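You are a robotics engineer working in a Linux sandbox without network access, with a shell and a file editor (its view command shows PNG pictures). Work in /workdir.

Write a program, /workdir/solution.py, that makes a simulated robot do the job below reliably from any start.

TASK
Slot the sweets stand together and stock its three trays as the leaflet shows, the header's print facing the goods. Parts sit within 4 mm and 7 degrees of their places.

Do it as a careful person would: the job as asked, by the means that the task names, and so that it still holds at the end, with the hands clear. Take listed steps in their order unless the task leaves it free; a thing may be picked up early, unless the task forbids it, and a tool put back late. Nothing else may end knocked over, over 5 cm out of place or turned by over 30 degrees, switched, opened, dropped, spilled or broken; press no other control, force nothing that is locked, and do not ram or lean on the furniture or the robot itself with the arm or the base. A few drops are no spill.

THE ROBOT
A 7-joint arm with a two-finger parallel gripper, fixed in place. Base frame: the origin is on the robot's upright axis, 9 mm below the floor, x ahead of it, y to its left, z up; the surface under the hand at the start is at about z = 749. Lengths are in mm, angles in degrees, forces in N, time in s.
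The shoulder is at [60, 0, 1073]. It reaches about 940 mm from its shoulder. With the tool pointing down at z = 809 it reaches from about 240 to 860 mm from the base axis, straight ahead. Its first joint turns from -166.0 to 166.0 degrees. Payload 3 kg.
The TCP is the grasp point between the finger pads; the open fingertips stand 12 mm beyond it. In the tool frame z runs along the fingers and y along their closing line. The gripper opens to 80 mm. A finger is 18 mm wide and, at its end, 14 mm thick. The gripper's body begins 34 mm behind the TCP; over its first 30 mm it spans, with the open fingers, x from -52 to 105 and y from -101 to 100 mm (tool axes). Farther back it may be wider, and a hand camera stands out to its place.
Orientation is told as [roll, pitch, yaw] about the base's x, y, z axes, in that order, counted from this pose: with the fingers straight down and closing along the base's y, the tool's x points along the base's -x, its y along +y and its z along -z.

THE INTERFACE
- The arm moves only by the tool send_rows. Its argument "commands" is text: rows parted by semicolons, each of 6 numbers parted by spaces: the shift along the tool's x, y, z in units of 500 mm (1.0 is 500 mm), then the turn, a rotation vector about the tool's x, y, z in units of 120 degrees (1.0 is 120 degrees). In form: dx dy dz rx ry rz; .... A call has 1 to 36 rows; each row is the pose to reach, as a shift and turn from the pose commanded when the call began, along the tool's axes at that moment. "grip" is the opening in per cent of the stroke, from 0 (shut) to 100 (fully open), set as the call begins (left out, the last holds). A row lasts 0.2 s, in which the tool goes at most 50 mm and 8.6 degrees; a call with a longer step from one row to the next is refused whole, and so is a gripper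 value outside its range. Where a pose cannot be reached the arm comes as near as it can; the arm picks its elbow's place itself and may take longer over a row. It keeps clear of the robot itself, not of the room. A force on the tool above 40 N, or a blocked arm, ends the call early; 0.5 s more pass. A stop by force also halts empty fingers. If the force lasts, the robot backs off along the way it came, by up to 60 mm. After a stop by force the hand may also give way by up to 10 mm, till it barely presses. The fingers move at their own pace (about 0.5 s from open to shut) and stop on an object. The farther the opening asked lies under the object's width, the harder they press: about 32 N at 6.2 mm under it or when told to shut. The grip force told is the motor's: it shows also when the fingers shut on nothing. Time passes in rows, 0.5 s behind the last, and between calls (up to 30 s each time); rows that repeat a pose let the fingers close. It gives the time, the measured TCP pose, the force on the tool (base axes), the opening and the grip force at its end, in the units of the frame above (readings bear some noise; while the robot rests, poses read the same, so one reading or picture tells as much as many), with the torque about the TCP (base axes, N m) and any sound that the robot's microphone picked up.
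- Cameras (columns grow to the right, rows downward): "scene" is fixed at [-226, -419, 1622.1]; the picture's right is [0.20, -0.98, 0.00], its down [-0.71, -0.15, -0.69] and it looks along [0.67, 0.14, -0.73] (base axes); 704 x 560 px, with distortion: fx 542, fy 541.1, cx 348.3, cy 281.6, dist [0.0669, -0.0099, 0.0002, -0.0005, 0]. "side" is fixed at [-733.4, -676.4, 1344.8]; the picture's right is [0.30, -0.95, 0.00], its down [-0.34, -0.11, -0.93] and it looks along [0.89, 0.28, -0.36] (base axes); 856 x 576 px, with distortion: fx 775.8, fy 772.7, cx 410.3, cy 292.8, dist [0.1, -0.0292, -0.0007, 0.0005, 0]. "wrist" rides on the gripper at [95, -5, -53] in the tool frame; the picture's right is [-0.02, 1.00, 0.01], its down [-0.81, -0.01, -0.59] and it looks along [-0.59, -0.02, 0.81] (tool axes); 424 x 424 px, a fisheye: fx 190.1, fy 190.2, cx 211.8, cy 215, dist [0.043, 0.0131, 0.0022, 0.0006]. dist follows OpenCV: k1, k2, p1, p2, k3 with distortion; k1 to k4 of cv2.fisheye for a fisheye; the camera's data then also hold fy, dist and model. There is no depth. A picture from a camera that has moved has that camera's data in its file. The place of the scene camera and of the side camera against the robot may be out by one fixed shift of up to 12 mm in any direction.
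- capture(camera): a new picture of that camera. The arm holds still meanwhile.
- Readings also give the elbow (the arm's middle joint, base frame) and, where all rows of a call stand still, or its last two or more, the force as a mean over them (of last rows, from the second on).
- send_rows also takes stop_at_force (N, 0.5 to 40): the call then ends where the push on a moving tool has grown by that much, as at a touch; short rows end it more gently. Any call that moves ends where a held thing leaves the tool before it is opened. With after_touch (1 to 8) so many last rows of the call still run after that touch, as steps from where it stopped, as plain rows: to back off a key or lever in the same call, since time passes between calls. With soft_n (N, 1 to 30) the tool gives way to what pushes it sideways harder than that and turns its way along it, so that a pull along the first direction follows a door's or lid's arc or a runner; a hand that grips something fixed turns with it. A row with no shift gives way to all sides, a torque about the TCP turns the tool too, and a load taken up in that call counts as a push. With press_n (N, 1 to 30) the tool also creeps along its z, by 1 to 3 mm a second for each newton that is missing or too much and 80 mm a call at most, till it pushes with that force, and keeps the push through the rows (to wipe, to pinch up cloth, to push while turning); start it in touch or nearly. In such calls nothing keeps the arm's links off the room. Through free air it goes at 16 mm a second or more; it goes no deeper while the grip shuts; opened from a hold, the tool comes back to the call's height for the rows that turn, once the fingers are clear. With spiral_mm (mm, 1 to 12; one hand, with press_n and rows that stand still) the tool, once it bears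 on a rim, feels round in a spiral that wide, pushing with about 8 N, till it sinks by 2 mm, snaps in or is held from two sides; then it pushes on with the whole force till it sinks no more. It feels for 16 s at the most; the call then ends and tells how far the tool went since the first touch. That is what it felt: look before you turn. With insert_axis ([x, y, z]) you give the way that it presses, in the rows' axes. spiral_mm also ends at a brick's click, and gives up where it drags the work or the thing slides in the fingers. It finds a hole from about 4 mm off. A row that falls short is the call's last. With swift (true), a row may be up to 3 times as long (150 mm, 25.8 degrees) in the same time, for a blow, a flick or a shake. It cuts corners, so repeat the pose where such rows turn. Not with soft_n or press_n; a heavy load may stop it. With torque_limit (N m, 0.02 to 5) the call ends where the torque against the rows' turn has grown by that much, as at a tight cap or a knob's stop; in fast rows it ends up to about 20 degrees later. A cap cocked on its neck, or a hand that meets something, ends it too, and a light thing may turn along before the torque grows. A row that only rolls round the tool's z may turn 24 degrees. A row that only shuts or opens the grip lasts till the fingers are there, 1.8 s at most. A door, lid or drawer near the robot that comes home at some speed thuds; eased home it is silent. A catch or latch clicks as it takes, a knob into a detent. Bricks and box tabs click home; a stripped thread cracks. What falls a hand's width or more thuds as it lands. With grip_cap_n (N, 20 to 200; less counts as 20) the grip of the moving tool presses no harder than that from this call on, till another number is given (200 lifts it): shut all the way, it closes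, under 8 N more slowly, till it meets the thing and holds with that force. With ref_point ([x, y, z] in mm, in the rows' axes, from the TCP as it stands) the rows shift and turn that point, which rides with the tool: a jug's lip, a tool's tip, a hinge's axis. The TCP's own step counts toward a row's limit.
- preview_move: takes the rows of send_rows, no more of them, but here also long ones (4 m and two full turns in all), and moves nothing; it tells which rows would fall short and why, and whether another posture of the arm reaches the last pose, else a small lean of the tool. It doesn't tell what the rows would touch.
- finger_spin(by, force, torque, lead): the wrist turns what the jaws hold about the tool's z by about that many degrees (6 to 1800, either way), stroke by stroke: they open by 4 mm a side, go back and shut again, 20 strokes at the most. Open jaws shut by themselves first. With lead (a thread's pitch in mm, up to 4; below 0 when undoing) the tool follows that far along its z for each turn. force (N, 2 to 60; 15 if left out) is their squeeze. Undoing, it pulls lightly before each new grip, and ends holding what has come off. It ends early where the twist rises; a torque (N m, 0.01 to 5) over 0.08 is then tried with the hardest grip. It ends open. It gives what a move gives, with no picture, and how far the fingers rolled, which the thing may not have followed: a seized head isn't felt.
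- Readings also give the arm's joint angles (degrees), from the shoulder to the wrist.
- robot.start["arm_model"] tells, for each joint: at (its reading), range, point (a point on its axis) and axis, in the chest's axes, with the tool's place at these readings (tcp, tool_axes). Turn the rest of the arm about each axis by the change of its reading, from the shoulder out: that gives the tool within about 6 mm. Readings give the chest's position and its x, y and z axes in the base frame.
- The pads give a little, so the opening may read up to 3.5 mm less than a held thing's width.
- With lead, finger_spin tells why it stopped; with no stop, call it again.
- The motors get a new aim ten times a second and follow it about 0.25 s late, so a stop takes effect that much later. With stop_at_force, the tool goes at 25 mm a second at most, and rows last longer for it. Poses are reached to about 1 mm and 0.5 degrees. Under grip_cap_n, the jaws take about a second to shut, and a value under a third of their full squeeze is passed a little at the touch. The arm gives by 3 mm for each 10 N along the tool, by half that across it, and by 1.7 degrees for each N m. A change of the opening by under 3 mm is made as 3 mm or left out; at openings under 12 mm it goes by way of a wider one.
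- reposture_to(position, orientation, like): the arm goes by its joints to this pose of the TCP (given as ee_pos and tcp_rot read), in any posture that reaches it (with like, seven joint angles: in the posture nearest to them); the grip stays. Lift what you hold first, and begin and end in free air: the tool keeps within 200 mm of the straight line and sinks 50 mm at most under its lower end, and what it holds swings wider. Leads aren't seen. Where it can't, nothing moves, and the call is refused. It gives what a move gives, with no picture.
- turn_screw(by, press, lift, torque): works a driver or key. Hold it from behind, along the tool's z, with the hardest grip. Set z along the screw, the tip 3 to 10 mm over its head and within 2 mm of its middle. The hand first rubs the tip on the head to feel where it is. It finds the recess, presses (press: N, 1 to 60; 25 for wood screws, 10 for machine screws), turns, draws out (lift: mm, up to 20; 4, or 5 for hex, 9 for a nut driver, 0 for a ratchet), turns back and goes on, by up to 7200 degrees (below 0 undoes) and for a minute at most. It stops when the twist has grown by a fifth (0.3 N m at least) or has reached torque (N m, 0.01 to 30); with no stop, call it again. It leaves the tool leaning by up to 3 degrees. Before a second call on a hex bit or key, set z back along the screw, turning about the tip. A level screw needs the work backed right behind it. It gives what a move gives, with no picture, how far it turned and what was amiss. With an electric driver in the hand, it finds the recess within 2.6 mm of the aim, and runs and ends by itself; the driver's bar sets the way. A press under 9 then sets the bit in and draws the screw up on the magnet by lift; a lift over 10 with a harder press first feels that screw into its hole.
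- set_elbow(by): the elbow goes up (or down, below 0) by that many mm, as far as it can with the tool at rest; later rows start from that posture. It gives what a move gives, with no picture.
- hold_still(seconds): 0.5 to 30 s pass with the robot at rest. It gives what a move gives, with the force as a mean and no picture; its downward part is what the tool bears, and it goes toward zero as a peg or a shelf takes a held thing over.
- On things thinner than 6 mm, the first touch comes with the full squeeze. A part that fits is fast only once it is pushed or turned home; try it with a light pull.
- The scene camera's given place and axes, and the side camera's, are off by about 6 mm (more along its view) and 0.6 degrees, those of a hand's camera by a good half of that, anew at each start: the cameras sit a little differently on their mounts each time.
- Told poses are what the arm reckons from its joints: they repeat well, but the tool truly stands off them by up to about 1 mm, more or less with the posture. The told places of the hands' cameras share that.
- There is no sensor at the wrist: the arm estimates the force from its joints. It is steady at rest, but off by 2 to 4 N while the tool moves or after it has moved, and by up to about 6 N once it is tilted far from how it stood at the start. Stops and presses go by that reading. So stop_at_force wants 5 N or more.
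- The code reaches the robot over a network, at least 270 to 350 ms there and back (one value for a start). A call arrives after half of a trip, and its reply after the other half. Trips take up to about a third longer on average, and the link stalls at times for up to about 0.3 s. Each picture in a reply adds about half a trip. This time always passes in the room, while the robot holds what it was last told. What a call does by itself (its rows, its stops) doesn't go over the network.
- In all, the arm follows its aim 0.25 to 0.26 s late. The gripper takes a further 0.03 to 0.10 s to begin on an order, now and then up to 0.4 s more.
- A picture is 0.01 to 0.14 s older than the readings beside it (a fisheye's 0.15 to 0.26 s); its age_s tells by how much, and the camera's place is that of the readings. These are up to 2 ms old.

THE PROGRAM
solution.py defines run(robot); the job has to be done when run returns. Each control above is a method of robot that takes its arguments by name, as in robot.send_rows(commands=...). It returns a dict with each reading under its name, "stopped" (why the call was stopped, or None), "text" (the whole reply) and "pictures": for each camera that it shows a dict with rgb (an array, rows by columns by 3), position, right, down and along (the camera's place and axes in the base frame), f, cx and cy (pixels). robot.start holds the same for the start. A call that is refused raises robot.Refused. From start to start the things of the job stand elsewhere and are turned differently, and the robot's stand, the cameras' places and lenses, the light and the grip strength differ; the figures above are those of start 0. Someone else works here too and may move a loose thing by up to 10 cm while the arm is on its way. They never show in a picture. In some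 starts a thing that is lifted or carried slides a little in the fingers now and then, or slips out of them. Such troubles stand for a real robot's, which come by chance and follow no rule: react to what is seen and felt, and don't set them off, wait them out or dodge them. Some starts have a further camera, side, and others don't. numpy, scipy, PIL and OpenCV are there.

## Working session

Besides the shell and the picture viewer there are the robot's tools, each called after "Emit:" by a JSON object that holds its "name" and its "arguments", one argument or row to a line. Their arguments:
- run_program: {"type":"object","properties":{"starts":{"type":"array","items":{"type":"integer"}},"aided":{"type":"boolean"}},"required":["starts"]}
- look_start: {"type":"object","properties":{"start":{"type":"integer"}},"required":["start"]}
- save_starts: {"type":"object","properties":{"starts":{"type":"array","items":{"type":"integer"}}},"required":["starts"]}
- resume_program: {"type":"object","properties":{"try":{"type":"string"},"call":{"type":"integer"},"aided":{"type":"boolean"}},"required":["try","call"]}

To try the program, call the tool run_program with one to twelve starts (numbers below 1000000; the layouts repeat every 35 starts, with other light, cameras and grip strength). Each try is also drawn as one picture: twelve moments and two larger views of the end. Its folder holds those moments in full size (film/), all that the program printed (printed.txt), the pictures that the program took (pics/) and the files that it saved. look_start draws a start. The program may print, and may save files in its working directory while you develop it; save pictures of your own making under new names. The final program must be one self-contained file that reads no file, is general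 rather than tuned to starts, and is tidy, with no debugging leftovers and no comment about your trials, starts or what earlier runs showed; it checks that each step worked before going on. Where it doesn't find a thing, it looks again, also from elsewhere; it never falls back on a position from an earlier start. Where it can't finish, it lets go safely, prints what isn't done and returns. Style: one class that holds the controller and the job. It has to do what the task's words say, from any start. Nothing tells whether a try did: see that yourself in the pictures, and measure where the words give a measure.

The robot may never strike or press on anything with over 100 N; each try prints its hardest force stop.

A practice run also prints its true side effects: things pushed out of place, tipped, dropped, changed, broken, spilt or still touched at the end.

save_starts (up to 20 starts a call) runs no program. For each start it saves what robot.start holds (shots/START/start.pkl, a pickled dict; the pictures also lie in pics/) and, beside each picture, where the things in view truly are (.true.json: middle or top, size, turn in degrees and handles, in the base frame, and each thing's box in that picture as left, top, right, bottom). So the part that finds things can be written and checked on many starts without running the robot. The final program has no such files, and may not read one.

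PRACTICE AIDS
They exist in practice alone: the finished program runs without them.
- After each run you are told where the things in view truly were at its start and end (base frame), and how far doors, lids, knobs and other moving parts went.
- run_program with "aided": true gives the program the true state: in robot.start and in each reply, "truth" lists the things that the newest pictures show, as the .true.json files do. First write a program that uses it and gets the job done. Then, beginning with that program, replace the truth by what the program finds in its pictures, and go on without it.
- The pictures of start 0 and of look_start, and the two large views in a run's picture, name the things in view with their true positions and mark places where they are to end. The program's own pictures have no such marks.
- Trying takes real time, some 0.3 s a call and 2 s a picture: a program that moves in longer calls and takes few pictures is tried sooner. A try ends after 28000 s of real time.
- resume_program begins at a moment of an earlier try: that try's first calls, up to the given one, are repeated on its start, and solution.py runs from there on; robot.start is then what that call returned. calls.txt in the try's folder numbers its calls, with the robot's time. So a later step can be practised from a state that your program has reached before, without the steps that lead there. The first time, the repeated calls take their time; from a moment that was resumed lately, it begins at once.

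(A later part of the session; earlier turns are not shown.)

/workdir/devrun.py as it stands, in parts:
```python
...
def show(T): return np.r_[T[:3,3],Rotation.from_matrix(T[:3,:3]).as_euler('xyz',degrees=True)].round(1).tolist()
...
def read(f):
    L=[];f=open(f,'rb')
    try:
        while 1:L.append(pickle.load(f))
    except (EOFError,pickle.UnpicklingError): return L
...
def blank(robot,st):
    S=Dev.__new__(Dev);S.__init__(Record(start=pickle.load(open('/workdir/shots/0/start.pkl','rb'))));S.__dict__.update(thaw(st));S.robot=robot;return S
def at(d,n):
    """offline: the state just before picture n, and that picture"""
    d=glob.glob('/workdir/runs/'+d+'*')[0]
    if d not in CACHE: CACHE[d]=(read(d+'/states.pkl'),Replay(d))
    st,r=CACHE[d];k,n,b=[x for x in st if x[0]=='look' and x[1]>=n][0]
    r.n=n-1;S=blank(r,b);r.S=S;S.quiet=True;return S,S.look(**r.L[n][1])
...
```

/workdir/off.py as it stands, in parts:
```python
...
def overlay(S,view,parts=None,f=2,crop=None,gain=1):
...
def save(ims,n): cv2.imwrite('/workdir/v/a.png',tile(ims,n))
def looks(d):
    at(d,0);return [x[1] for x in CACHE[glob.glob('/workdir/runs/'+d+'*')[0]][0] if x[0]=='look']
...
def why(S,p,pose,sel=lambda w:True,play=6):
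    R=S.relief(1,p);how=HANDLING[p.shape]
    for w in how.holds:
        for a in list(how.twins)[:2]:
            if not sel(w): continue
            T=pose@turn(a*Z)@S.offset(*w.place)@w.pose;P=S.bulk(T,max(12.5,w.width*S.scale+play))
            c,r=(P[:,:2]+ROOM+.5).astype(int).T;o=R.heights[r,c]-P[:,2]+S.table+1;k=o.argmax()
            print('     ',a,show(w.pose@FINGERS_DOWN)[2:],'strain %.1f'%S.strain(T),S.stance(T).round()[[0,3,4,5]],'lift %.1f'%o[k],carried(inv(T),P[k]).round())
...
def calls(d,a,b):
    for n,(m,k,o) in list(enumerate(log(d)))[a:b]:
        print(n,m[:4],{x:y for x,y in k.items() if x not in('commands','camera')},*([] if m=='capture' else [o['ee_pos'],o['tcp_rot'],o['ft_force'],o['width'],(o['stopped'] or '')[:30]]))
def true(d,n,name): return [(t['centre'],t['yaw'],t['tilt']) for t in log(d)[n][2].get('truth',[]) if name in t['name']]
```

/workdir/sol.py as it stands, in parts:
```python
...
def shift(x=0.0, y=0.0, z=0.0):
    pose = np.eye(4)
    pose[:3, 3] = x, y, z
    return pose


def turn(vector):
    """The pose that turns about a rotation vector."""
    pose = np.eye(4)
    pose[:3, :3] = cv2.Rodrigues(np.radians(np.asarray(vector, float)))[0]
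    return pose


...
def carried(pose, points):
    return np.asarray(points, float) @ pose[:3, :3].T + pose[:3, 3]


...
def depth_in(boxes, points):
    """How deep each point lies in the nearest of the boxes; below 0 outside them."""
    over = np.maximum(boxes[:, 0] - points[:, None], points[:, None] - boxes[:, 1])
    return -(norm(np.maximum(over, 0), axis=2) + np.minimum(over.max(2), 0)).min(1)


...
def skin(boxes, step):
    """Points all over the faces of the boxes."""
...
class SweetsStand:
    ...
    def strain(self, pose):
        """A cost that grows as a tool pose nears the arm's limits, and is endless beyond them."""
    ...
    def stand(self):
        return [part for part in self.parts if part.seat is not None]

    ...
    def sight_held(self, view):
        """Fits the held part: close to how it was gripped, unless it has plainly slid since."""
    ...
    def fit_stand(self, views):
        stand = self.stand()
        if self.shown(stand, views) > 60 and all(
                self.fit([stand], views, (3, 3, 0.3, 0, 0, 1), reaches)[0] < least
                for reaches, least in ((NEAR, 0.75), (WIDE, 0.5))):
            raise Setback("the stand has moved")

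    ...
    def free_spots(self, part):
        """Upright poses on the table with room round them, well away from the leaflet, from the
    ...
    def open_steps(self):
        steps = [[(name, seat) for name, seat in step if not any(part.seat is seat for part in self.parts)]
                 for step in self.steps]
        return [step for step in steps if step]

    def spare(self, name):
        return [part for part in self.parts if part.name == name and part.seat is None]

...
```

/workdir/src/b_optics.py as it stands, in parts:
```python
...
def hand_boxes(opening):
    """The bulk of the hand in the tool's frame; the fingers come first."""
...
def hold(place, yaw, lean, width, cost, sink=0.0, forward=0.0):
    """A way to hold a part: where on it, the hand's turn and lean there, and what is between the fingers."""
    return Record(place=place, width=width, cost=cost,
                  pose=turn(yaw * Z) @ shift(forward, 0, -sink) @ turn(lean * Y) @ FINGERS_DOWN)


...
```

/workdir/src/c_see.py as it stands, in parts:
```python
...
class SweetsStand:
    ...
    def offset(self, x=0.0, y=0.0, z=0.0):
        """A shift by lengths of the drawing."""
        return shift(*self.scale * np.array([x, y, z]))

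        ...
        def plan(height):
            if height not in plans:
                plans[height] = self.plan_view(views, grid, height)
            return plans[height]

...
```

```bash
cd /workdir && cat > t1.py <<'E'
from off import *
for model,name in [(BOARD,'board'),(HEADER,'header'),(TIERS[0].shape,'tray'),(LARGE_PACK,'large')]:
    for w in HANDLING[model].holds:
        T=shift(*w.place)@w.pose
        P=carried(inv(T),skin(model.boxes,4))
        B=hand_boxes(w.width)[6:]
        d=[depth_in(b[None],P).max() for b in B]
        if max(d)>-8: print(name,w.place,show(w.pose@FINGERS_DOWN)[3:],np.round(d))
E
python3 t1.py; grep -n -A12 "== header" runs/019_start11/out.txt | head -40; grep -n -A42 "== header" runs/019_start14/out.txt | cut -c1-150| head -70
```

```text
board (20, 0, 84) [0.0, -20.0, 0.0] [-21. -36. -38.  -7. -50. -65.]
board (20, 0, 88) [0.0, -20.0, 0.0] [-25. -36. -41.  -7. -52. -68.]
board (20, 0, 92) [0.0, -20.0, 0.0] [-29. -36. -43.  -7. -55. -71.]
board (20, 0, 94) [0.0, -20.0, 0.0] [-30. -36. -44.  -7. -57. -72.]
board (27, 0, 84) [0.0, -26.0, 0.0] [-19. -35. -43.  -7. -40. -57.]
board (27, 0, 88) [0.0, -26.0, 0.0] [-23. -35. -45.  -7. -42. -61.]
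board (27, 0, 92) [0.0, -26.0, 0.0] [-26. -35. -47.  -7. -45. -65.]
board (27, 0, 94) [0.0, -26.0, 0.0] [-28. -35. -49.  -6. -47. -66.]
board (32, 0, 84) [0.0, -46.0, 0.0] [-18. -29. -73. -25.   2. -36.]
board (32, 0, 88) [0.0, -46.0, 0.0] [-21. -33. -75. -25.  -2. -38.]
board (32, 0, 92) [0.0, -46.0, 0.0] [-24. -37. -76. -26.  -6. -41.]
board (32, 0, 94) [0.0, -46.0, 0.0] [-25. -39. -76. -25.  -8. -43.]
header (0, -90, 91) [0.0, 30.0, 90.0] [-10. -21. -57.  -2. -67. -62.]
header (0, -60, 91) [0.0, 30.0, 90.0] [-11. -21. -57.  -2. -67. -62.]
header (0, -30, 91) [0.0, -30.0, 90.0] [-11. -21. -57. -40.  13. -12.]
header (0, -30, 91) [0.0, -20.0, 90.0] [-16. -29. -73. -40.  -3. -29.]
header (0, -30, 91) [0.0, 30.0, 90.0] [-10. -21. -57.  -2. -67. -62.]
header (0, 0, 91) [0.0, -30.0, 90.0] [-10. -21. -57. -40.  16. -12.]
header (0, 0, 91) [0.0, -20.0, 90.0] [-16. -29. -73. -40.   2. -29.]
header (0, 0, 91) [0.0, 30.0, 90.0] [-11. -21. -57.  -2. -67. -62.]
header (0, 30, 91) [0.0, -30.0, 90.0] [-10. -21. -57. -40.  17. -12.]
header (0, 30, 91) [0.0, -20.0, 90.0] [-16. -29. -73. -40.   1. -29.]
header (0, 30, 91) [0.0, 30.0, 90.0] [-10. -21. -57.  -2. -67. -62.]
header (0, 60, 91) [0.0, -30.0, 90.0] [-11. -21. -57. -40.  16. -12.]
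header (0, 60, 91) [0.0, -20.0, 90.0] [-16. -29. -73. -40.   2. -29.]
header (0, 60, 91) [0.0, 30.0, 90.0] [-10. -21. -61.  -2. -67. -62.]
header (0, 90, 91) [0.0, -30.0, 90.0] [-10. -21. -57. -40.  17. -12.]
header (0, 90, 91) [0.0, -20.0, 90.0] [-16. -29. -73. -40.   2. -29.]
header (0, 90, 91) [0.0, 30.0, -90.0] [-10. -21. -57.  -2. -67. -62.]
header (0, 60, 91) [0.0, 30.0, -90.0] [-11. -21. -57.  -2. -67. -62.]
header (0, 30, 91) [0.0, -30.0, -90.0] [-10. -21. -57. -40.  13. -12.]
header (0, 30, 91) [0.0, -20.0, -90.0] [-16. -29. -73. -40.  -3. -29.]
header (0, 30, 91) [0.0, 30.0, -90.0] [-10. -21. -57.  -2. -67. -62.]
header (0, 0, 91) [0.0, -30.0, -90.0] [-11. -21. -57. -40.  16. -12.]
header (0, 0, 91) [0.0, -20.0, -90.0] [-16. -29. -73. -40.   2. -29.]
header (0, 0, 91) [0.0, 30.0, -90.0] [-10. -21. -57.  -2. -67. -62.]
header (0, -30, 91) [0.0, -30.0, -90.0] [-10. -21. -57. -40.  17. -12.]
header (0, -30, 91) [0.0, -20.0, -90.0] [-16. -29. -73. -40.   2. -29.]
header (0, -30, 91) [0.0, 30.0, -90.0] [-11. -21. -57.  -2. -67. -62.]
header (0, -60, 91) [0.0, -30.0, -90.0] [-11. -21. -57. -40.  17. -12.]
header (0, -60, 91) [0.0, -20.0, -90.0] [-16. -29. -73. -40.   1. -29.]
header (0, -60, 91) [0.0, 30.0, -90.0] [-10. -21. -61.  -2. -67. -62.]
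header (0, -90, 91) [0.0, -30.0, -90.0] [-10. -21. -57. -40.  16. -12.]
header (0, -90, 91) [0.0, -20.0, -90.0] [-16. -29. -73. -40.   2. -29.]
tray (0, 0, 0) [0.0, -30.0, 90.0] [-16. -27. -63. -46.  12. -19.]
tray (0, 0, 0) [0.0, -20.0, 90.0] [-21. -34. -78. -45.  -4. -34.]
tray (0, 25, 0) [0.0, -30.0, 90.0] [-17. -27. -63. -46.   9. -19.]
tray (0, 25, 0) [0.0, -20.0, 90.0] [-21. -34. -78. -45.  -3. -34.]
tray (0, 25, 0) [0.0, 30.0, 90.0] [-16. -27. -63.  -8. -73. -68.]
tray (0, -25, 0) [0.0, -30.0, 90.0] [-16. -27. -63. -46.   1. -20.]
tray (0, 50, 0) [0.0, -30.0, 90.0] [-16. -27. -63. -46.  11. -19.]
tray (0, 50, 0) [0.0, -20.0, 90.0] [-21. -34. -78. -45.  -3. -34.]
tray (0, -50, 0) [0.0, 30.0, 90.0] [-16. -27. -63.  -8. -73. -68.]
51:== header @163 t=398 cpu=53
52-   plan header cost 23.0 open 18/10 rise 0.0 [0.0, 29.6, 89.7, 0.0, -30.0, -90.0] [846.0, 74.0, -247.0, 22.0, -20.0, 47.0]
53-   width 4.0 3.9 34.0
54-   gate [122   0] [0. 0.] True [ 0.5 -1.  -3.7] 3.6
55-   gate [-122    0] [0. 0.] True [-0.6  0.4 -3.8] 3.9
56-   SLID 181 [0.9, 0.4, 1.6, -0.1, -0.9, -0.0]
57-   gate [122  25] [0. 0.] True [ 0.3  0.3 -2.9] 10.5
58-  !184 [0.4, 0.5, 3.1] ['stopped in row 10: F']
59-   gate [122  25] [0. 0.] True [ 0.4 -0.3 -3.4] stop
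60-   gate [-122   25] [0. 0.] False [ 0.3 -0.1 -1.5] 10.5
61-   gate [122  25] [-0.7  0.7] False [ 0.6 -0.2 -0.1] 6.3
62-   gate [122  25] [ 0.1 -1.4] False [ 1.1  0.6 -0.3] 5.7
63-   gate [122  25] [1.1 1.4] False [ 1.4  1.  -0.7] 4.9
51:== header @155 t=384 cpu=55
52-   plan header cost 4.5 open 18/10 rise 0.0 [0.0, 29.0, 87.9, 0.0, 0.0, 90.0] [767.0, 49.0, -237.0, 1.0, 2.0, -105.0]
53-   fit pick [158] header q0.50 [0.0, -0.0, -0.0, 0.0, 0.9, -0.7]
54-SETBACK things have moved round the header
55-FOUND True []
56:== header @166 t=415 cpu=57
57-   plan header cost 4.2 open 18/10 rise 0.0 [0.0, 29.0, 87.9, 0.0, 0.0, 90.0] [764.0, 49.0, -237.0, -0.0, -0.0, -105.0]
58-   width 3.9 3.9 33.0
59-   SLID 175 [0.1, -0.1, -1.1, -0.0, -3.2, -0.0]
60-   gate [122   0] [0. 0.] True [ 0.5  0.6 -3.6] 3.0
61-   gate [-122    0] [0. 0.] True [-1.2  0.4 -5.6] 3.3
62-  !183 [0.1, -3.7, 0.0] ['stopped in row 11: F']
63-   gate [122  25] [0. 0.] False [ 0.2 -1.2  1.4] stop
64-   gate [122  25] [0. 0.] False [0.2 0.4 1.2] 9.1
65-   gate [122  25] [-0.7  0.7] False [-0.4  0.5  1.2] 9.2
66-   SLID 191 [0.0, 0.0, -0.2, -0.0, -3.2, 0.0]
67-  !192 [-0.8, -0.2, 0.9] ['stopped in row 8: F']
68-   gate [122  25] [ 0.1 -1.4] False [0.5 1.9 5.8] stop
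69-  !195 [-0.2, -1.7, 1.9] ['stopped in row 7: F']
70-   gate [122  25] [1.1 1.4] False [ 0.7 -0.3  2.9] stop
71-   SLID 197 [-0.1, -0.0, 0.4, -0.0, -1.6, 0.0]
72-  !198 [-0.1, 0.3, 1.2] ['stopped in row 7: F']
73-   gate [122  25] [-2.  -0.3] False [-0.8  1.4  4.4] stop
74-  !201 [-0.3, -1.0, 1.2] ['stopped in row 7: F']
75-   gate [122  25] [ 1.9 -1.2] False [0.5 0.6 4.5] stop
76-  !204 [-0.2, -0.3, 1.3] ['stopped in row 7: F']
77-   gate [122  25] [-0.6  2.4] False [-0.2  0.6  4.4] stop
78-  !207 [1.0, 0.0, 1.2] ['stopped in row 7: F']
79-   gate [122  25] [-1.2 -2.3] False [-0.6  0.5  4.6] stop
80-  !210 [-1.1, -0.5, 1.6] ['stopped in row 7: F']
81-   gate [122  25] [2.7 1. ] False [ 0.7 -0.4  4.5] stop
82-  !213 [2.0, -0.9, 1.8] ['stopped in row 7: F']
83-   gate [122  25] [-2.8  1.1] False [-0.9 -0.1  4.6] stop
84-  !216 [0.3, -0.6, 1.5] ['stopped in row 6: F']
85-   gate [122  25] [ 1.3 -2.9] False [-0.3  1.7  4.5] stop
86-  !219 [-0.1, -0.7, 1.6] ['stopped in row 6: F']
87-   gate [122  25] [1.  3.2] False [0.  1.4 4.2] stop
88-  !222 [1.8, 1.2, 1.4] ['stopped in row 7: F']
89-   gate [122  25] [-3.  -1.7] False [-1.2  1.2  4.3] stop
90-  !225 [-1.0, -0.5, 2.0] ['stopped in row 7: F']
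91-   gate [122  25] [ 3.5 -0.8] False [0.7 1.3 4. ] stop
92-  !228 [0.5, -0.4, 1.7] ['stopped in row 6: F']
93-   gate [122  25] [-2.2  3.1] False [-0.2  0.3  3.8] stop
94-  !231 [-0.6, 0.2, 1.0] ['stopped in row 6: F']
95-   gate [122  25] [-0.5 -3.8] False [-0.1  0.9  3.9] stop
96-   gate [122  25] [3.1 2.6] True [ 0.4  1.3 -5. ] 1.0
97-   off [-0.2  5.8  0.5  0.4  0.2 -0.1] [-1.4, -1.7, 1.1]
98-   sits header [1.04 0.38 0.4  0.58] [ 0.   2.3 -0. ] [0. 0.]
```

```bash
cd /workdir && cat > t1.py <<'E'
from off import *
d='019_start14'
print([n for n in looks(d) if 170<n<240])
calls(d,168,196)
ims=[]
for n in (175,182,191,233):
    S,v=at(d,n);S.sight_held(v);ims.append(overlay(S,v,f=2,gain=1.2))
save(ims,2)
E
python3 t1.py
```

```text
[175, 178, 180, 182, 185, 188, 191, 194, 197, 200, 203, 206, 209, 212, 215, 218, 221, 224, 227, 230, 233, 239]
168 send {} [560.1, 577.3, 880.9] [0.5, -0.2, -56.2] [0.8, 0.4, 0.7] 22.3 
169 capt {}
170 send {'stop_at_force': 9} [560.1, 576.6, 835.9] [0.0, 0.0, -56.2] [1.3, 0.0, 0.5] 22.3 
171 send {'grip': 0.0, 'grip_cap_n': 200} [560.1, 576.5, 836.1] [0.0, 0.0, -56.2] [1.2, -0.2, 0.8] 3.9 
172 send {} [560.0, 576.5, 861.0] [0.0, 0.0, -56.2] [0.3, 0.1, -0.3] 3.9 
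173 send {} [544.8, 313.4, 1031.4] [0.2, 2.2, 99.8] [0.1, 0.8, 0.5] 3.9 
174 send {} [543.2, 312.7, 1031.8] [0.2, 1.6, 99.7] [-0.4, -0.2, 0.0] 3.9 
175 capt {}
176 send {} [549.9, 314.2, 1030.3] [-0.4, 5.6, 99.7] [-1.0, 0.4, -0.7] 3.9 
177 send {'stop_at_force': 9} [550.4, 316.2, 1013.7] [0.1, 4.9, 99.8] [-0.5, -0.9, 0.1] 3.9 
178 capt {}
179 send {'stop_at_force': 11.0} [550.0, 318.4, 1006.4] [0.1, 4.9, 99.8] [-0.9, -1.1, 3.0] 3.9 
180 capt {}
181 send {'stop_at_force': 11.0} [548.6, 318.3, 997.1] [-0.1, 4.8, 99.5] [1.2, 0.1, 3.3] 3.9 
182 capt {}
183 send {'stop_at_force': 11.0} [549.5, 316.4, 987.3] [-0.2, 4.9, 99.7] [0.1, -3.7, 0.0] 3.9 stopped in row 11: the force o
184 send {} [548.3, 317.3, 989.5] [-0.3, 5.1, 99.8] [0.2, -1.6, -3.9] 3.9 
185 capt {}
186 send {'stop_at_force': 11.0} [548.4, 319.1, 986.9] [-0.2, 4.9, 99.8] [0.6, -3.5, 9.1] 3.9 
187 send {} [547.1, 319.1, 989.3] [0.1, 5.3, 99.9] [0.4, -1.0, -3.8] 3.9 
188 capt {}
189 send {'stop_at_force': 11.0} [547.1, 320.0, 987.3] [-0.2, 5.0, 100.0] [0.5, -2.7, 9.2] 3.9 
190 send {} [546.2, 319.9, 989.5] [0.1, 5.4, 99.9] [0.5, -0.6, -5.0] 3.9 
191 capt {}
192 send {'stop_at_force': 11.0} [548.2, 318.1, 986.4] [0.2, 4.9, 100.1] [-0.8, -0.2, 0.9] 3.9 stopped in row 8: the force on
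193 send {} [547.9, 316.9, 986.4] [0.1, 5.3, 100.0] [-0.3, 0.3, 3.9] 3.9 
194 capt {}
195 send {'stop_at_force': 11.0} [548.8, 315.4, 984.4] [0.2, 5.4, 99.9] [-0.2, -1.7, 1.9] 3.9 stopped in row 7: the force on
   SLID 175 [0.1, -0.1, -1.1, -0.0, -3.2, -0.0]
   SLID 191 [0.0, 0.0, -0.2, -0.0, -3.2, 0.0]
```

View /workdir/v/a.png

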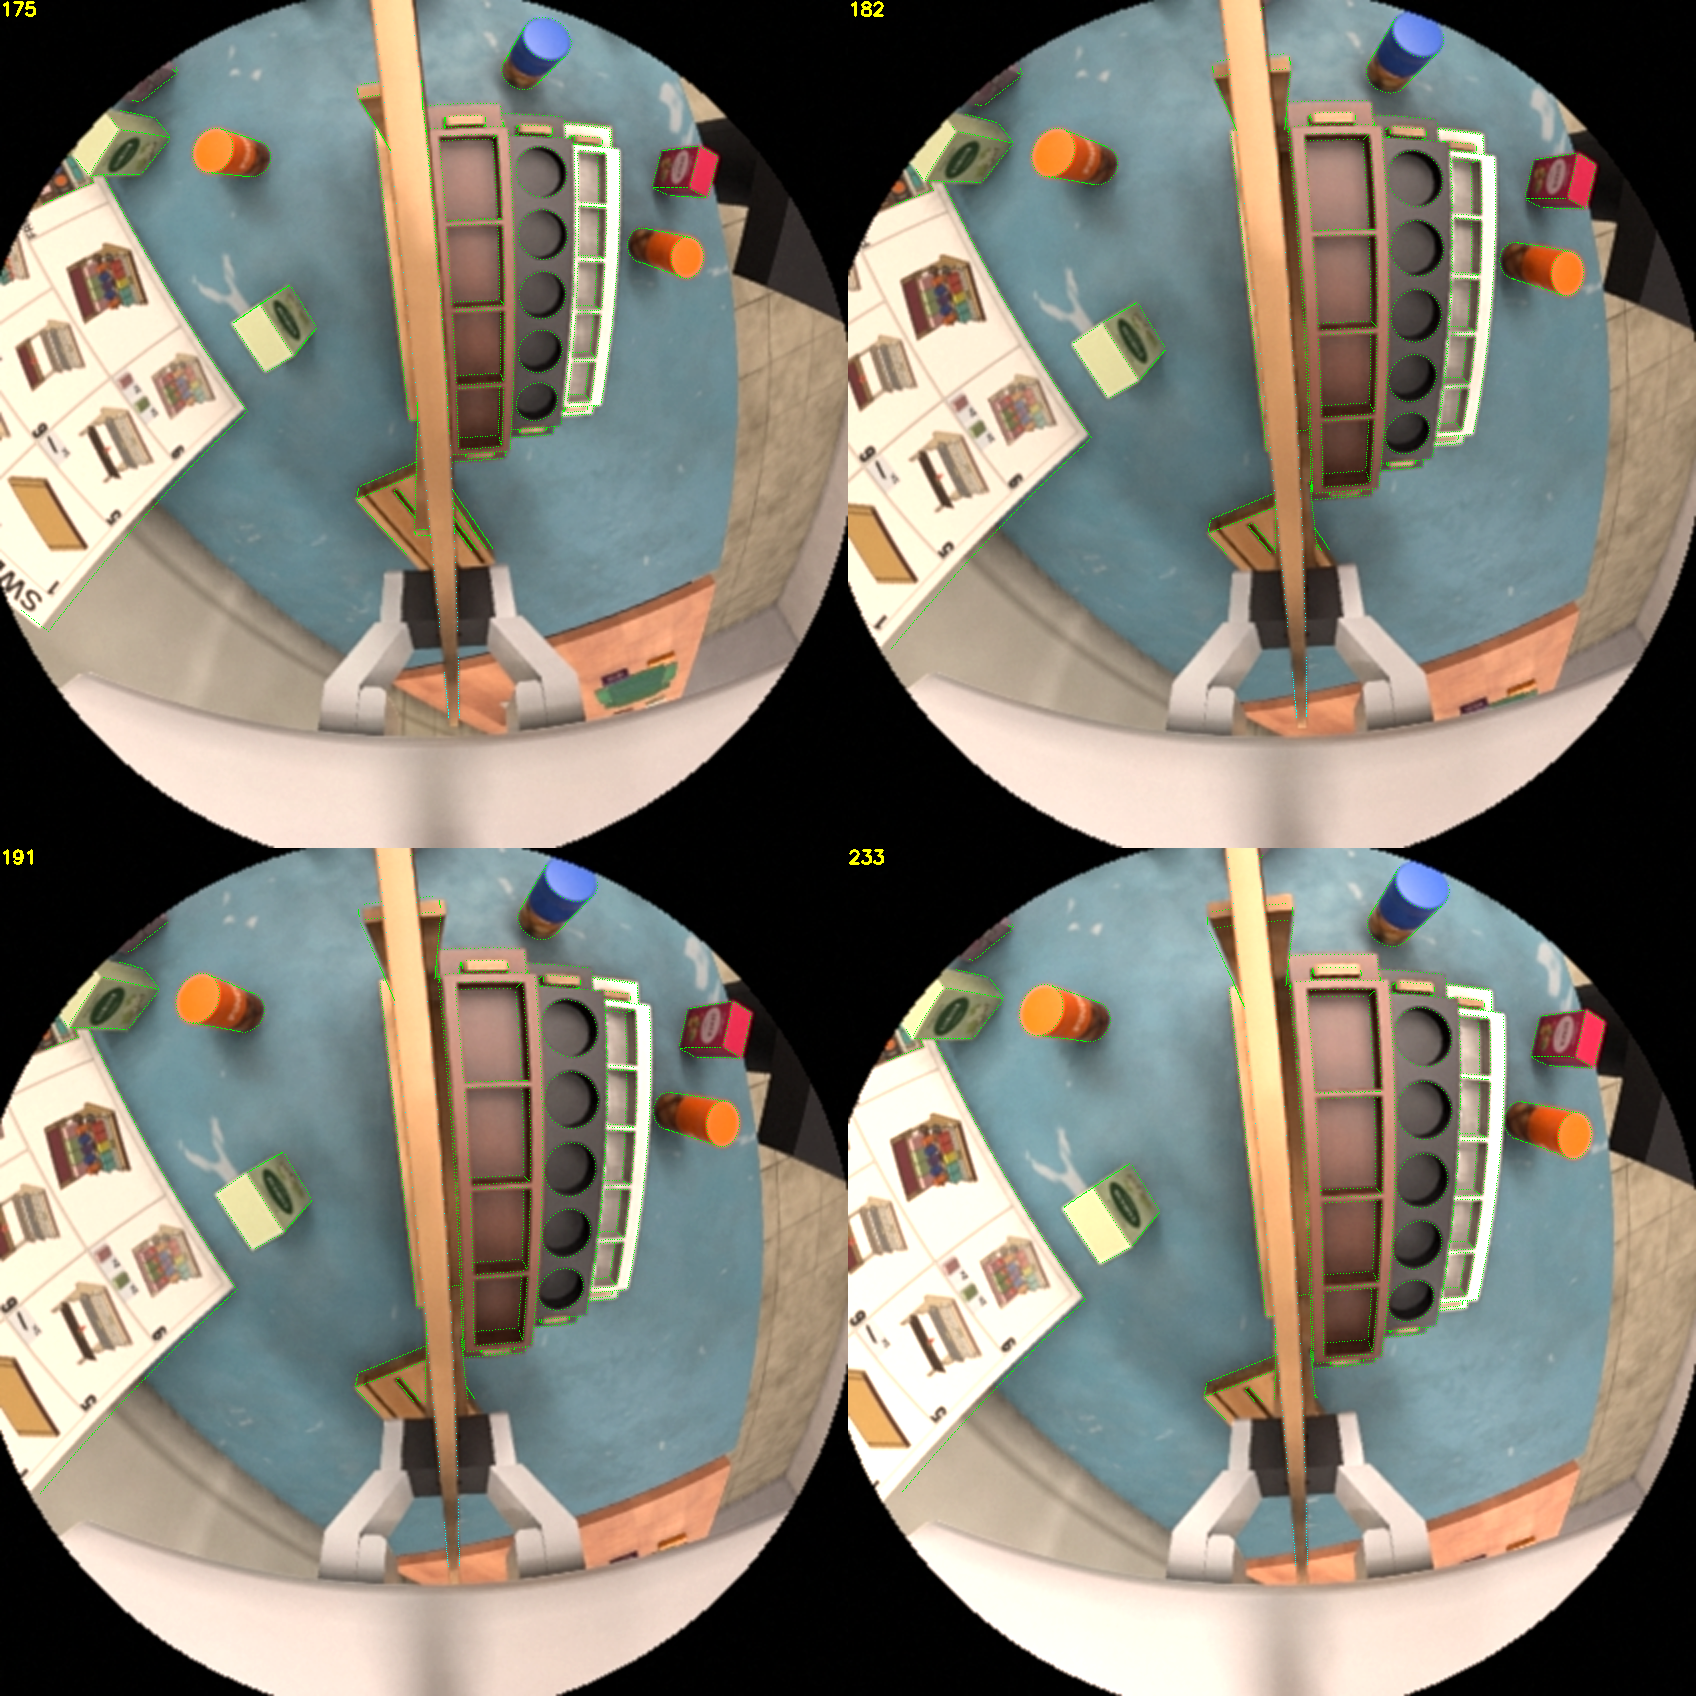

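```bash
cd /workdir && cat > gates.py <<'E'
import glob,sys,re,collections
for a in sys.argv[1:]:
  for d in sorted(glob.glob('runs/%s*/out.txt'%a)):
    out=[];cur=None
    for l in open(d):
        if l.startswith('   plan'): cur=[l.split()[1][:3],''];out.append(cur)
        if cur and l.startswith('   gate'): cur[1]+='+' if 'True' in l else '-'
        if cur and 'SLID' in l: cur[1]+='s'
        if cur and 'SETBACK' in l: cur[1]+='!'
    print(d[5:-8],' '.join(a+':'+b[:30] for a,b in out if a=='hea' or set(b)-{'+'}))
E
python3 gates.py 016 018 019
```

```text
016_start4 whi:s++ bro:++!!!!!
016_start5 bla:s++ hea:++++ lem:s+ che:s+ haz:s+ pea:s+ pea:s+ ros:s+
016_start7 sid:-+ whi:+---+ bro:! hea:+++s+ min:---s-+ rai:-+ pea:s+ haz:s+ ros:s-s--s------s+ pis:-s+
016_start8 sid:+!!!!!
018_start10 
018_start11 sid:! hea:! hea:! hea:! hea:!
018_start12 sid:--+ sid:-+ hea:! hea:! hea:! hea:! hea:+++s+ min:-+ che:+!
018_start4 sid:+! sid:s-+ hea:++++ min:! min:s+ lem:s+ pea:s+ ros:-----+ pis:s+ ros:s ros:! ros:! ros:!
018_start8 bla:! hea:++++ che:s+ che:s+ pea:s+ rai:s+ ros:!! ros:s-----s--+ pis:!!
018_start9 sid:s+! hea:++s+ ros:s+ ros:-s-----+!!!!
019_start10 sid:s+ sid:ss+s whi:---++ hea:s+++s+ lem:s+ haz:s+ rai:s+ haz:s+ ros:s+ ros:-+
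019_start11 sid:s+ bla:s++ hea:++s++------------------s--!+++
019_start13 sid:---s-+ whi:s++ bla:s++ hea:++++ min:s+ min:s+ lem:s+ che:s-+ che:s+ haz:s+ pea:s+ rai:s+ pea:s+ haz:s+ ros:! ros:ss+ pis:s+ pis:s+!!!!
019_start14 bla:! bla:s++ hea:! hea:s++---s--s------------+ min:! min:! che:+!!!!
019_start15 whi:s++ bla:s++ hea:s+s+s+ rai:s+ haz:s+ ros:s-------s+
019_start8 bla:s++ bro:s++ hea:++++ min:ss+s haz:s+ ros:s+ pis:! pis:+!!!!
```

```bash
cd /workdir && cat > t1.py <<'E'
from off import *
d='019_start14'
ims=[]
for n in (175,178,182,185):
    S,v=at(d,n);S.sight_held(v);S.fit_stand([v]);ims.append(overlay(S,v,f=4,gain=1.2,crop=(190,220,250,375)))
    print(n,true(d,n,'board'),[show(p.pose) for p in S.stand() if p.shape is BOARD])
save(ims,4)
E
python3 t1.py
```

```text
   SLID 175 [0.1, -0.1, -1.1, -0.0, -3.2, -0.0]
175 [([501.0, 158.0, 835.0], -80.0, 1), ([462.0, 389.0, 835.0], -80.0, 1)] [[462.2, 388.7, 746.6, -0.7, -0.0, 9.7], [502.1, 156.7, 746.6, -0.7, -0.0, 9.7]]
178 [([501.0, 157.0, 835.0], -80.0, 1), ([462.0, 389.0, 835.0], -80.0, 1)] [[461.9, 388.6, 746.7, -0.7, -0.0, 9.7], [501.7, 156.6, 746.7, -0.7, -0.0, 9.6]]
182 [([501.0, 158.0, 835.0], -80.0, 2), ([461.0, 391.0, 835.0], -80.0, 2)] [[461.8, 389.4, 746.8, -0.7, -0.0, 9.7], [501.8, 157.4, 746.8, -0.7, -0.0, 9.7]]
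185 [([501.0, 160.0, 835.0], -80.0, 2), ([460.0, 391.0, 835.0], -80.0, 2)] [[460.8, 390.3, 746.7, -0.7, -0.0, 9.9], [501.6, 158.5, 746.7, -0.7, -0.0, 9.9]]
```

View /workdir/v/a.png

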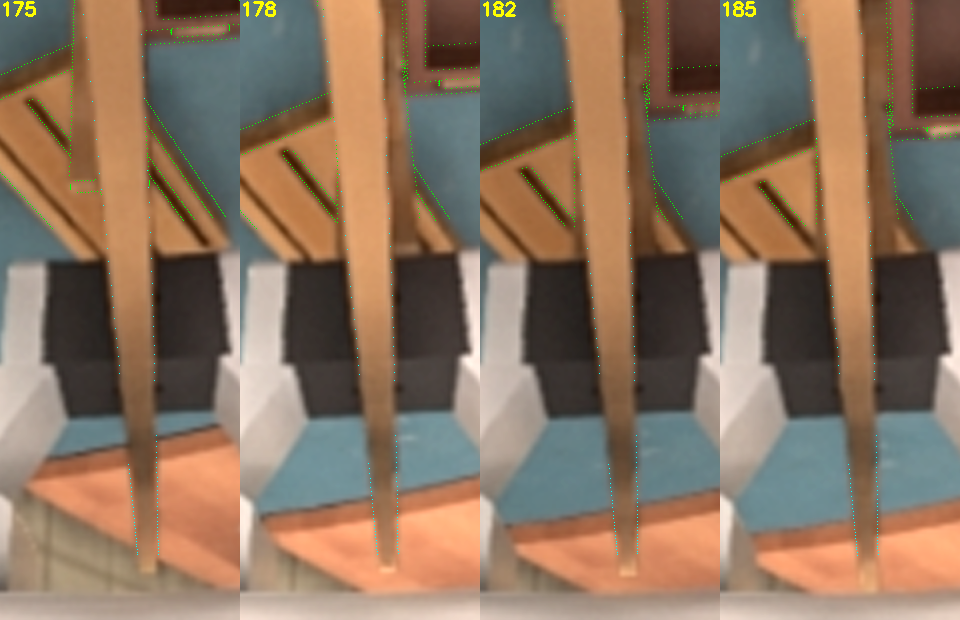

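```bash
cd /workdir && tail -32 runs/019_start8/out.txt | cut -c1-160 | head -22; cat > t1.py <<'E'
from off import *
d='runs/019_start8'
M=[x for x in read(d+'/states.pkl') if x[0]=='mark']
for m in (M[0],M[-1]):
    S=blank(None,m[2]);print(m[1],show(S.base.pose),[(p.name,carried(inv(S.base.pose),p.pose[:3,3]).round()[:2].tolist(),show(p.pose)) for p in S.parts if 'rose' in p.name])
p=S.spare('rose pack')[0]
pl=S.plan(p,p.pose);print(pl and (pl.cost,show(pl.hold@FINGERS_DOWN)))
why(S,p,p.pose,lambda w:abs(w.cost-150/16+5-abs(show(w.pose@FINGERS_DOWN)[4])/10)<.01 and abs(show(w.pose@FINGERS_DOWN)[4]) in(0,16,35))
E
python3 t1.py
```

```text
   gate [0 0] [0. 0.] True [ 0.2 -0.7 -4.6] -0.2
   off [ 2.4 -2.2  9.9 -0.   0.  -0.1] [0.8, 0.4, 1.1]
   sits pistachio pack [0.78 0.51 0.93 0.67] [ 1.  -0.3  2. ] [-0.4 -0.4]
== rose pack @407 t=999 cpu=98
ASIDE rose pack False
SETBACK cannot get hold of the rose pack
FOUND True []
== rose pack @414 t=1024 cpu=107
ASIDE rose pack False
SETBACK cannot get hold of the rose pack
FOUND True []
== rose pack @421 t=1052 cpu=116
ASIDE rose pack False
SETBACK cannot get hold of the rose pack
FOUND True []
== rose pack @428 t=1080 cpu=125
ASIDE rose pack False
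SETBACK cannot get hold of the rose pack
FAILED Traceback (most recent call last):
  File "solution.py", line 8, in run
    S.build();S.mark('DONE')
    ~~~~~~~^^
27 [558.7, 77.9, 737.7, 0.0, 0.0, -172.5] [('rose pack', [180.0, 61.0], [388.3, -6.4, 737.7, 0.0, 0.0, 39.6]), ('rose pack', [-84.0, 236.0], [672.8, -144.6, 737.7, 0.0, 0.0, 85.6])]
428 [560.9, 77.3, 737.5, 0.0, 0.0, -172.3] [('rose pack', [182.0, 60.0], [388.4, -6.6, 737.7, 0.0, 0.0, 39.4]), ('rose pack', [40.0, 83.0], [532.4, -10.1, 832.4, -0.0, -0.2, -172.3])]
(np.float64(18.906698828271132), [0.0, 0.0, 59.2, 0.0, 0.0, 0.0])
      0 [-4.0, 0.0, 0.0, 0.0] strain 1.4 [329.  -0.   0.  41.] lift -58.2 [-9. 28. 12.]
      180 [-4.0, 0.0, 0.0, 0.0] strain 9.3 [329.  -0.   0. 221.] lift 116.3 [110.  16. -47.]
      0 [-4.0, 0.0, 0.0, 90.0] strain 1.9 [329.  -0.   0. 131.] lift 113.3 [  27. -102.  -50.]
      180 [-4.0, 0.0, 0.0, 90.0] strain 1.5 [329.  -0.   0. -49.] lift 113.3 [-27. 102. -50.]
      0 [-2.0, 0.0, -16.0, 0.0] strain inf [329.  10. -12.  41.] lift -58.2 [ 9. 28. 12.]
      180 [-2.0, 0.0, -16.0, 0.0] strain inf [329. -10.  12. 221.] lift 146.4 [110.   0. -47.]
      0 [-2.0, 0.0, -16.0, 90.0] strain 3.0 [329.  12.  10. 131.] lift 134.1 [  20. -102.  -34.]
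      180 [-2.0, 0.0, -16.0, 90.0] strain inf [329. -12. -10. -49.] lift -58.2 [ 9. 18. 12.]
      0 [-2.0, 0.0, 16.0, 0.0] strain 2.1 [329. -10.  12.  41.] lift 74.1 [ -50.  -66. -105.]
      180 [-2.0, 0.0, 16.0, 0.0] strain inf [329.  10. -12. 221.] lift -58.2 [-9. 28. 12.]
      0 [-2.0, 0.0, 16.0, 90.0] strain inf [329. -12. -10. 131.] lift -58.2 [-9. 18. 12.]
      180 [-2.0, 0.0, 16.0, 90.0] strain 2.6 [329.  12.  10. -49.] lift 134.1 [-20. 102. -34.]
      0 [-1.0, 0.0, -35.0, 0.0] strain inf [329.  23. -27.  41.] lift -48.6 [110. -21. -47.]
      180 [-1.0, 0.0, -35.0, 0.0] strain inf [329. -23.  27. 221.] lift 184.9 [110.   5. -47.]
      0 [-1.0, 0.0, -35.0, 90.0] strain 3.4 [329.  27.  23. 131.] lift 143.9 [ 20. -96. -34.]
      180 [-1.0, 0.0, -35.0, 90.0] strain inf [329. -27. -23. -49.] lift -48.6 [110. -21. -47.]
      0 [-1.0, 0.0, 35.0, 0.0] strain 2.4 [329. -23.  27.  41.] lift 125.8 [ -27. -102.  -61.]
      180 [-1.0, 0.0, 35.0, 0.0] strain inf [329.  23. -27. 221.] lift -58.2 [-9. 28. 12.]
      0 [-1.0, 0.0, 35.0, 90.0] strain inf [329. -27. -23. 131.] lift -58.2 [-9. 18. 12.]
      180 [-1.0, 0.0, 35.0, 90.0] strain 3.0 [329.  27.  23. -49.] lift 143.9 [-20.  96. -34.]
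```

```bash
cd /workdir && grep -E "plan (rose|pist)" runs/019_start8/out.txt | cut -c1-160; cat > t1.py <<'E'
from off import *
d='runs/019_start8'
M=[x for x in read(d+'/states.pkl') if x[0]=='mark']
S=blank(None,M[-1][2])
p=S.spare('rose pack')[0]
seat=S.open_steps()[0][0][1];print(show(seat),S.stock[2])
goal=S.base.pose@seat
why(S,p,goal,lambda w:abs(w.cost-150/12+5-abs(show(w.pose@FINGERS_DOWN)[4])/10)<.01 and S.strain(goal@S.offset(*w.place)@w.pose)+S.strain(goal@turn(180*Z)@S.offset(*w.place)@w.pose)*0!=1,5)
print([(show(s)[:2],bool(S.plan(p,s)),bool(S.plan(p,goal,s))) for s in S.free_spots(p)[::3]])
E
python3 t1.py | grep -v "strain inf"
```

```text
   plan rose pack cost 11.8 open 18/10 rise 0.0 [0.0, 0.0, 62.2, 0.0, -35.0, 0.0] [630.0, -13.0, -273.0, 35.0, 5.0, 99.0]
   plan pistachio pack cost 21.7 open 18/10 rise 10.6 [0.0, 0.0, 78.8, 0.0, -8.0, 180.0] [581.0, -41.0, -256.0, 2.0, -8.0, 11.0]
   plan pistachio pack cost 21.7 open 18/10 rise 10.6 [0.0, 0.0, 78.8, 0.0, -8.0, 180.0] [582.0, -41.0, -256.0, 2.0, -8.0, 12.0]
   plan pistachio pack cost 22.0 open 18/10 rise 10.5 [0.0, 0.0, 78.8, 0.0, -8.0, 0.0] [666.0, 8.0, -256.0, 6.0, -6.0, 44.0]
[37.9, -83.8, 94.8, 0.0, 0.0, 0.0] ['rose pack', 'pistachio pack', 'pistachio pack', 'rose pack']
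      0 [0.0, 0.0, 0.0, 0.0] strain 1.2 [478.  -0.   0. 169.] lift 19.6 [-41. -21. -45.]
      180 [0.0, 0.0, 0.0, 0.0] strain 0.4 [478.  -0.   0. -11.] lift 41.3 [ 42.  -0. -23.]
      0 [0.0, 0.0, 0.0, 90.0] strain 1.1 [ 478.   -0.    0. -101.] lift 44.6 [-11. -42. -20.]
      180 [0.0, 0.0, 0.0, 90.0] strain 0.8 [478.  -0.   0.  79.] lift 44.6 [-10.  42. -20.]
      0 [1.1, 0.0, -8.0, 0.0] strain 1.4 [478.   2.   8. 169.] lift 15.3 [ 9. 31. 12.]
      180 [1.1, 0.0, -8.0, 0.0] strain 0.8 [478.  -2.  -8. -11.] lift 48.0 [ 38.  -0. -21.]
      0 [1.1, 0.0, -8.0, 90.0] strain 4.2 [ 478.   -8.    2. -101.] lift 45.1 [ 10. -42. -20.]
      180 [1.1, 0.0, -8.0, 90.0] strain 1.7 [478.   8.  -2.  79.] lift 45.1 [ 11.  42. -20.]
      0 [1.1, 0.0, 8.0, 0.0] strain 1.6 [478.  -2.  -8. 169.] lift 23.8 [-35. -21. -45.]
      180 [1.1, 0.0, 8.0, 0.0] strain 0.5 [478.   2.   8. -11.] lift 31.9 [ 46.   0. -25.]
      0 [1.1, 0.0, 8.0, 90.0] strain 4.7 [ 478.    8.   -2. -101.] lift 45.1 [-10. -42. -20.]
      180 [1.1, 0.0, 8.0, 90.0] strain 1.6 [478.  -8.   2.  79.] lift 45.1 [-10.  42. -20.]
      0 [2.0, 0.0, -16.0, 0.0] strain 1.5 [478.   3.  16. 169.] lift 15.3 [ 9. 31. 12.]
      180 [2.0, 0.0, -16.0, 0.0] strain 1.6 [478.  -3. -16. -11.] lift 52.9 [ 38.   0. -21.]
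      0 [2.0, 0.0, -16.0, 90.0] strain 7.8 [ 478.  -16.    3. -101.] lift 46.3 [ 10. -42. -20.]
      180 [2.0, 0.0, -16.0, 90.0] strain 2.7 [478.  16.  -3.  79.] lift 46.3 [ 11.  42. -20.]
      0 [2.0, 0.0, 16.0, 0.0] strain 2.4 [478.  -3. -16. 169.] lift 27.7 [-30. -21. -45.]
      180 [2.0, 0.0, 16.0, 0.0] strain 0.6 [478.   3.  16. -11.] lift 22.3 [ 49.  -0. -28.]
      0 [2.0, 0.0, 16.0, 90.0] strain 10.0 [ 478.   16.   -3. -101.] lift 46.3 [-10. -42. -20.]
      180 [2.0, 0.0, 16.0, 90.0] strain 2.3 [478. -16.   3.  79.] lift 46.3 [-10.  42. -20.]
      0 [2.7, 0.0, -25.0, 0.0] strain 1.5 [478.   5.  25. 169.] lift 15.3 [ 9. 31. 12.]
      180 [2.7, 0.0, -25.0, 0.0] strain 2.5 [478.  -5. -25. -11.] lift 59.5 [ 35.   0. -19.]
      0 [2.7, 0.0, -25.0, 90.0] strain 11.8 [ 478.  -25.    5. -101.] lift 48.2 [ 11. -42. -20.]
      180 [2.7, 0.0, -25.0, 90.0] strain 3.9 [478.  25.  -5.  79.] lift 48.2 [ 10.  42. -20.]
      0 [2.7, 0.0, 25.0, 0.0] strain 3.3 [478.  -5. -25. 169.] lift 31.8 [-25. -21. -45.]
      180 [2.7, 0.0, 25.0, 0.0] strain 0.6 [478.   5.  25. -11.] lift 15.3 [ -9. -42.  12.]
      180 [2.7, 0.0, 25.0, 90.0] strain 3.0 [478. -25.   5.  79.] lift 48.2 [-10.  42. -20.]
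[([448.1, -282.1], True, False), ([448.1, -282.1], True, False), ([517.7, -286.2], True, False), ([517.7, -286.2], True, False), ([469.6, -320.1], True, False), ([469.6, -320.1], True, False)]
```

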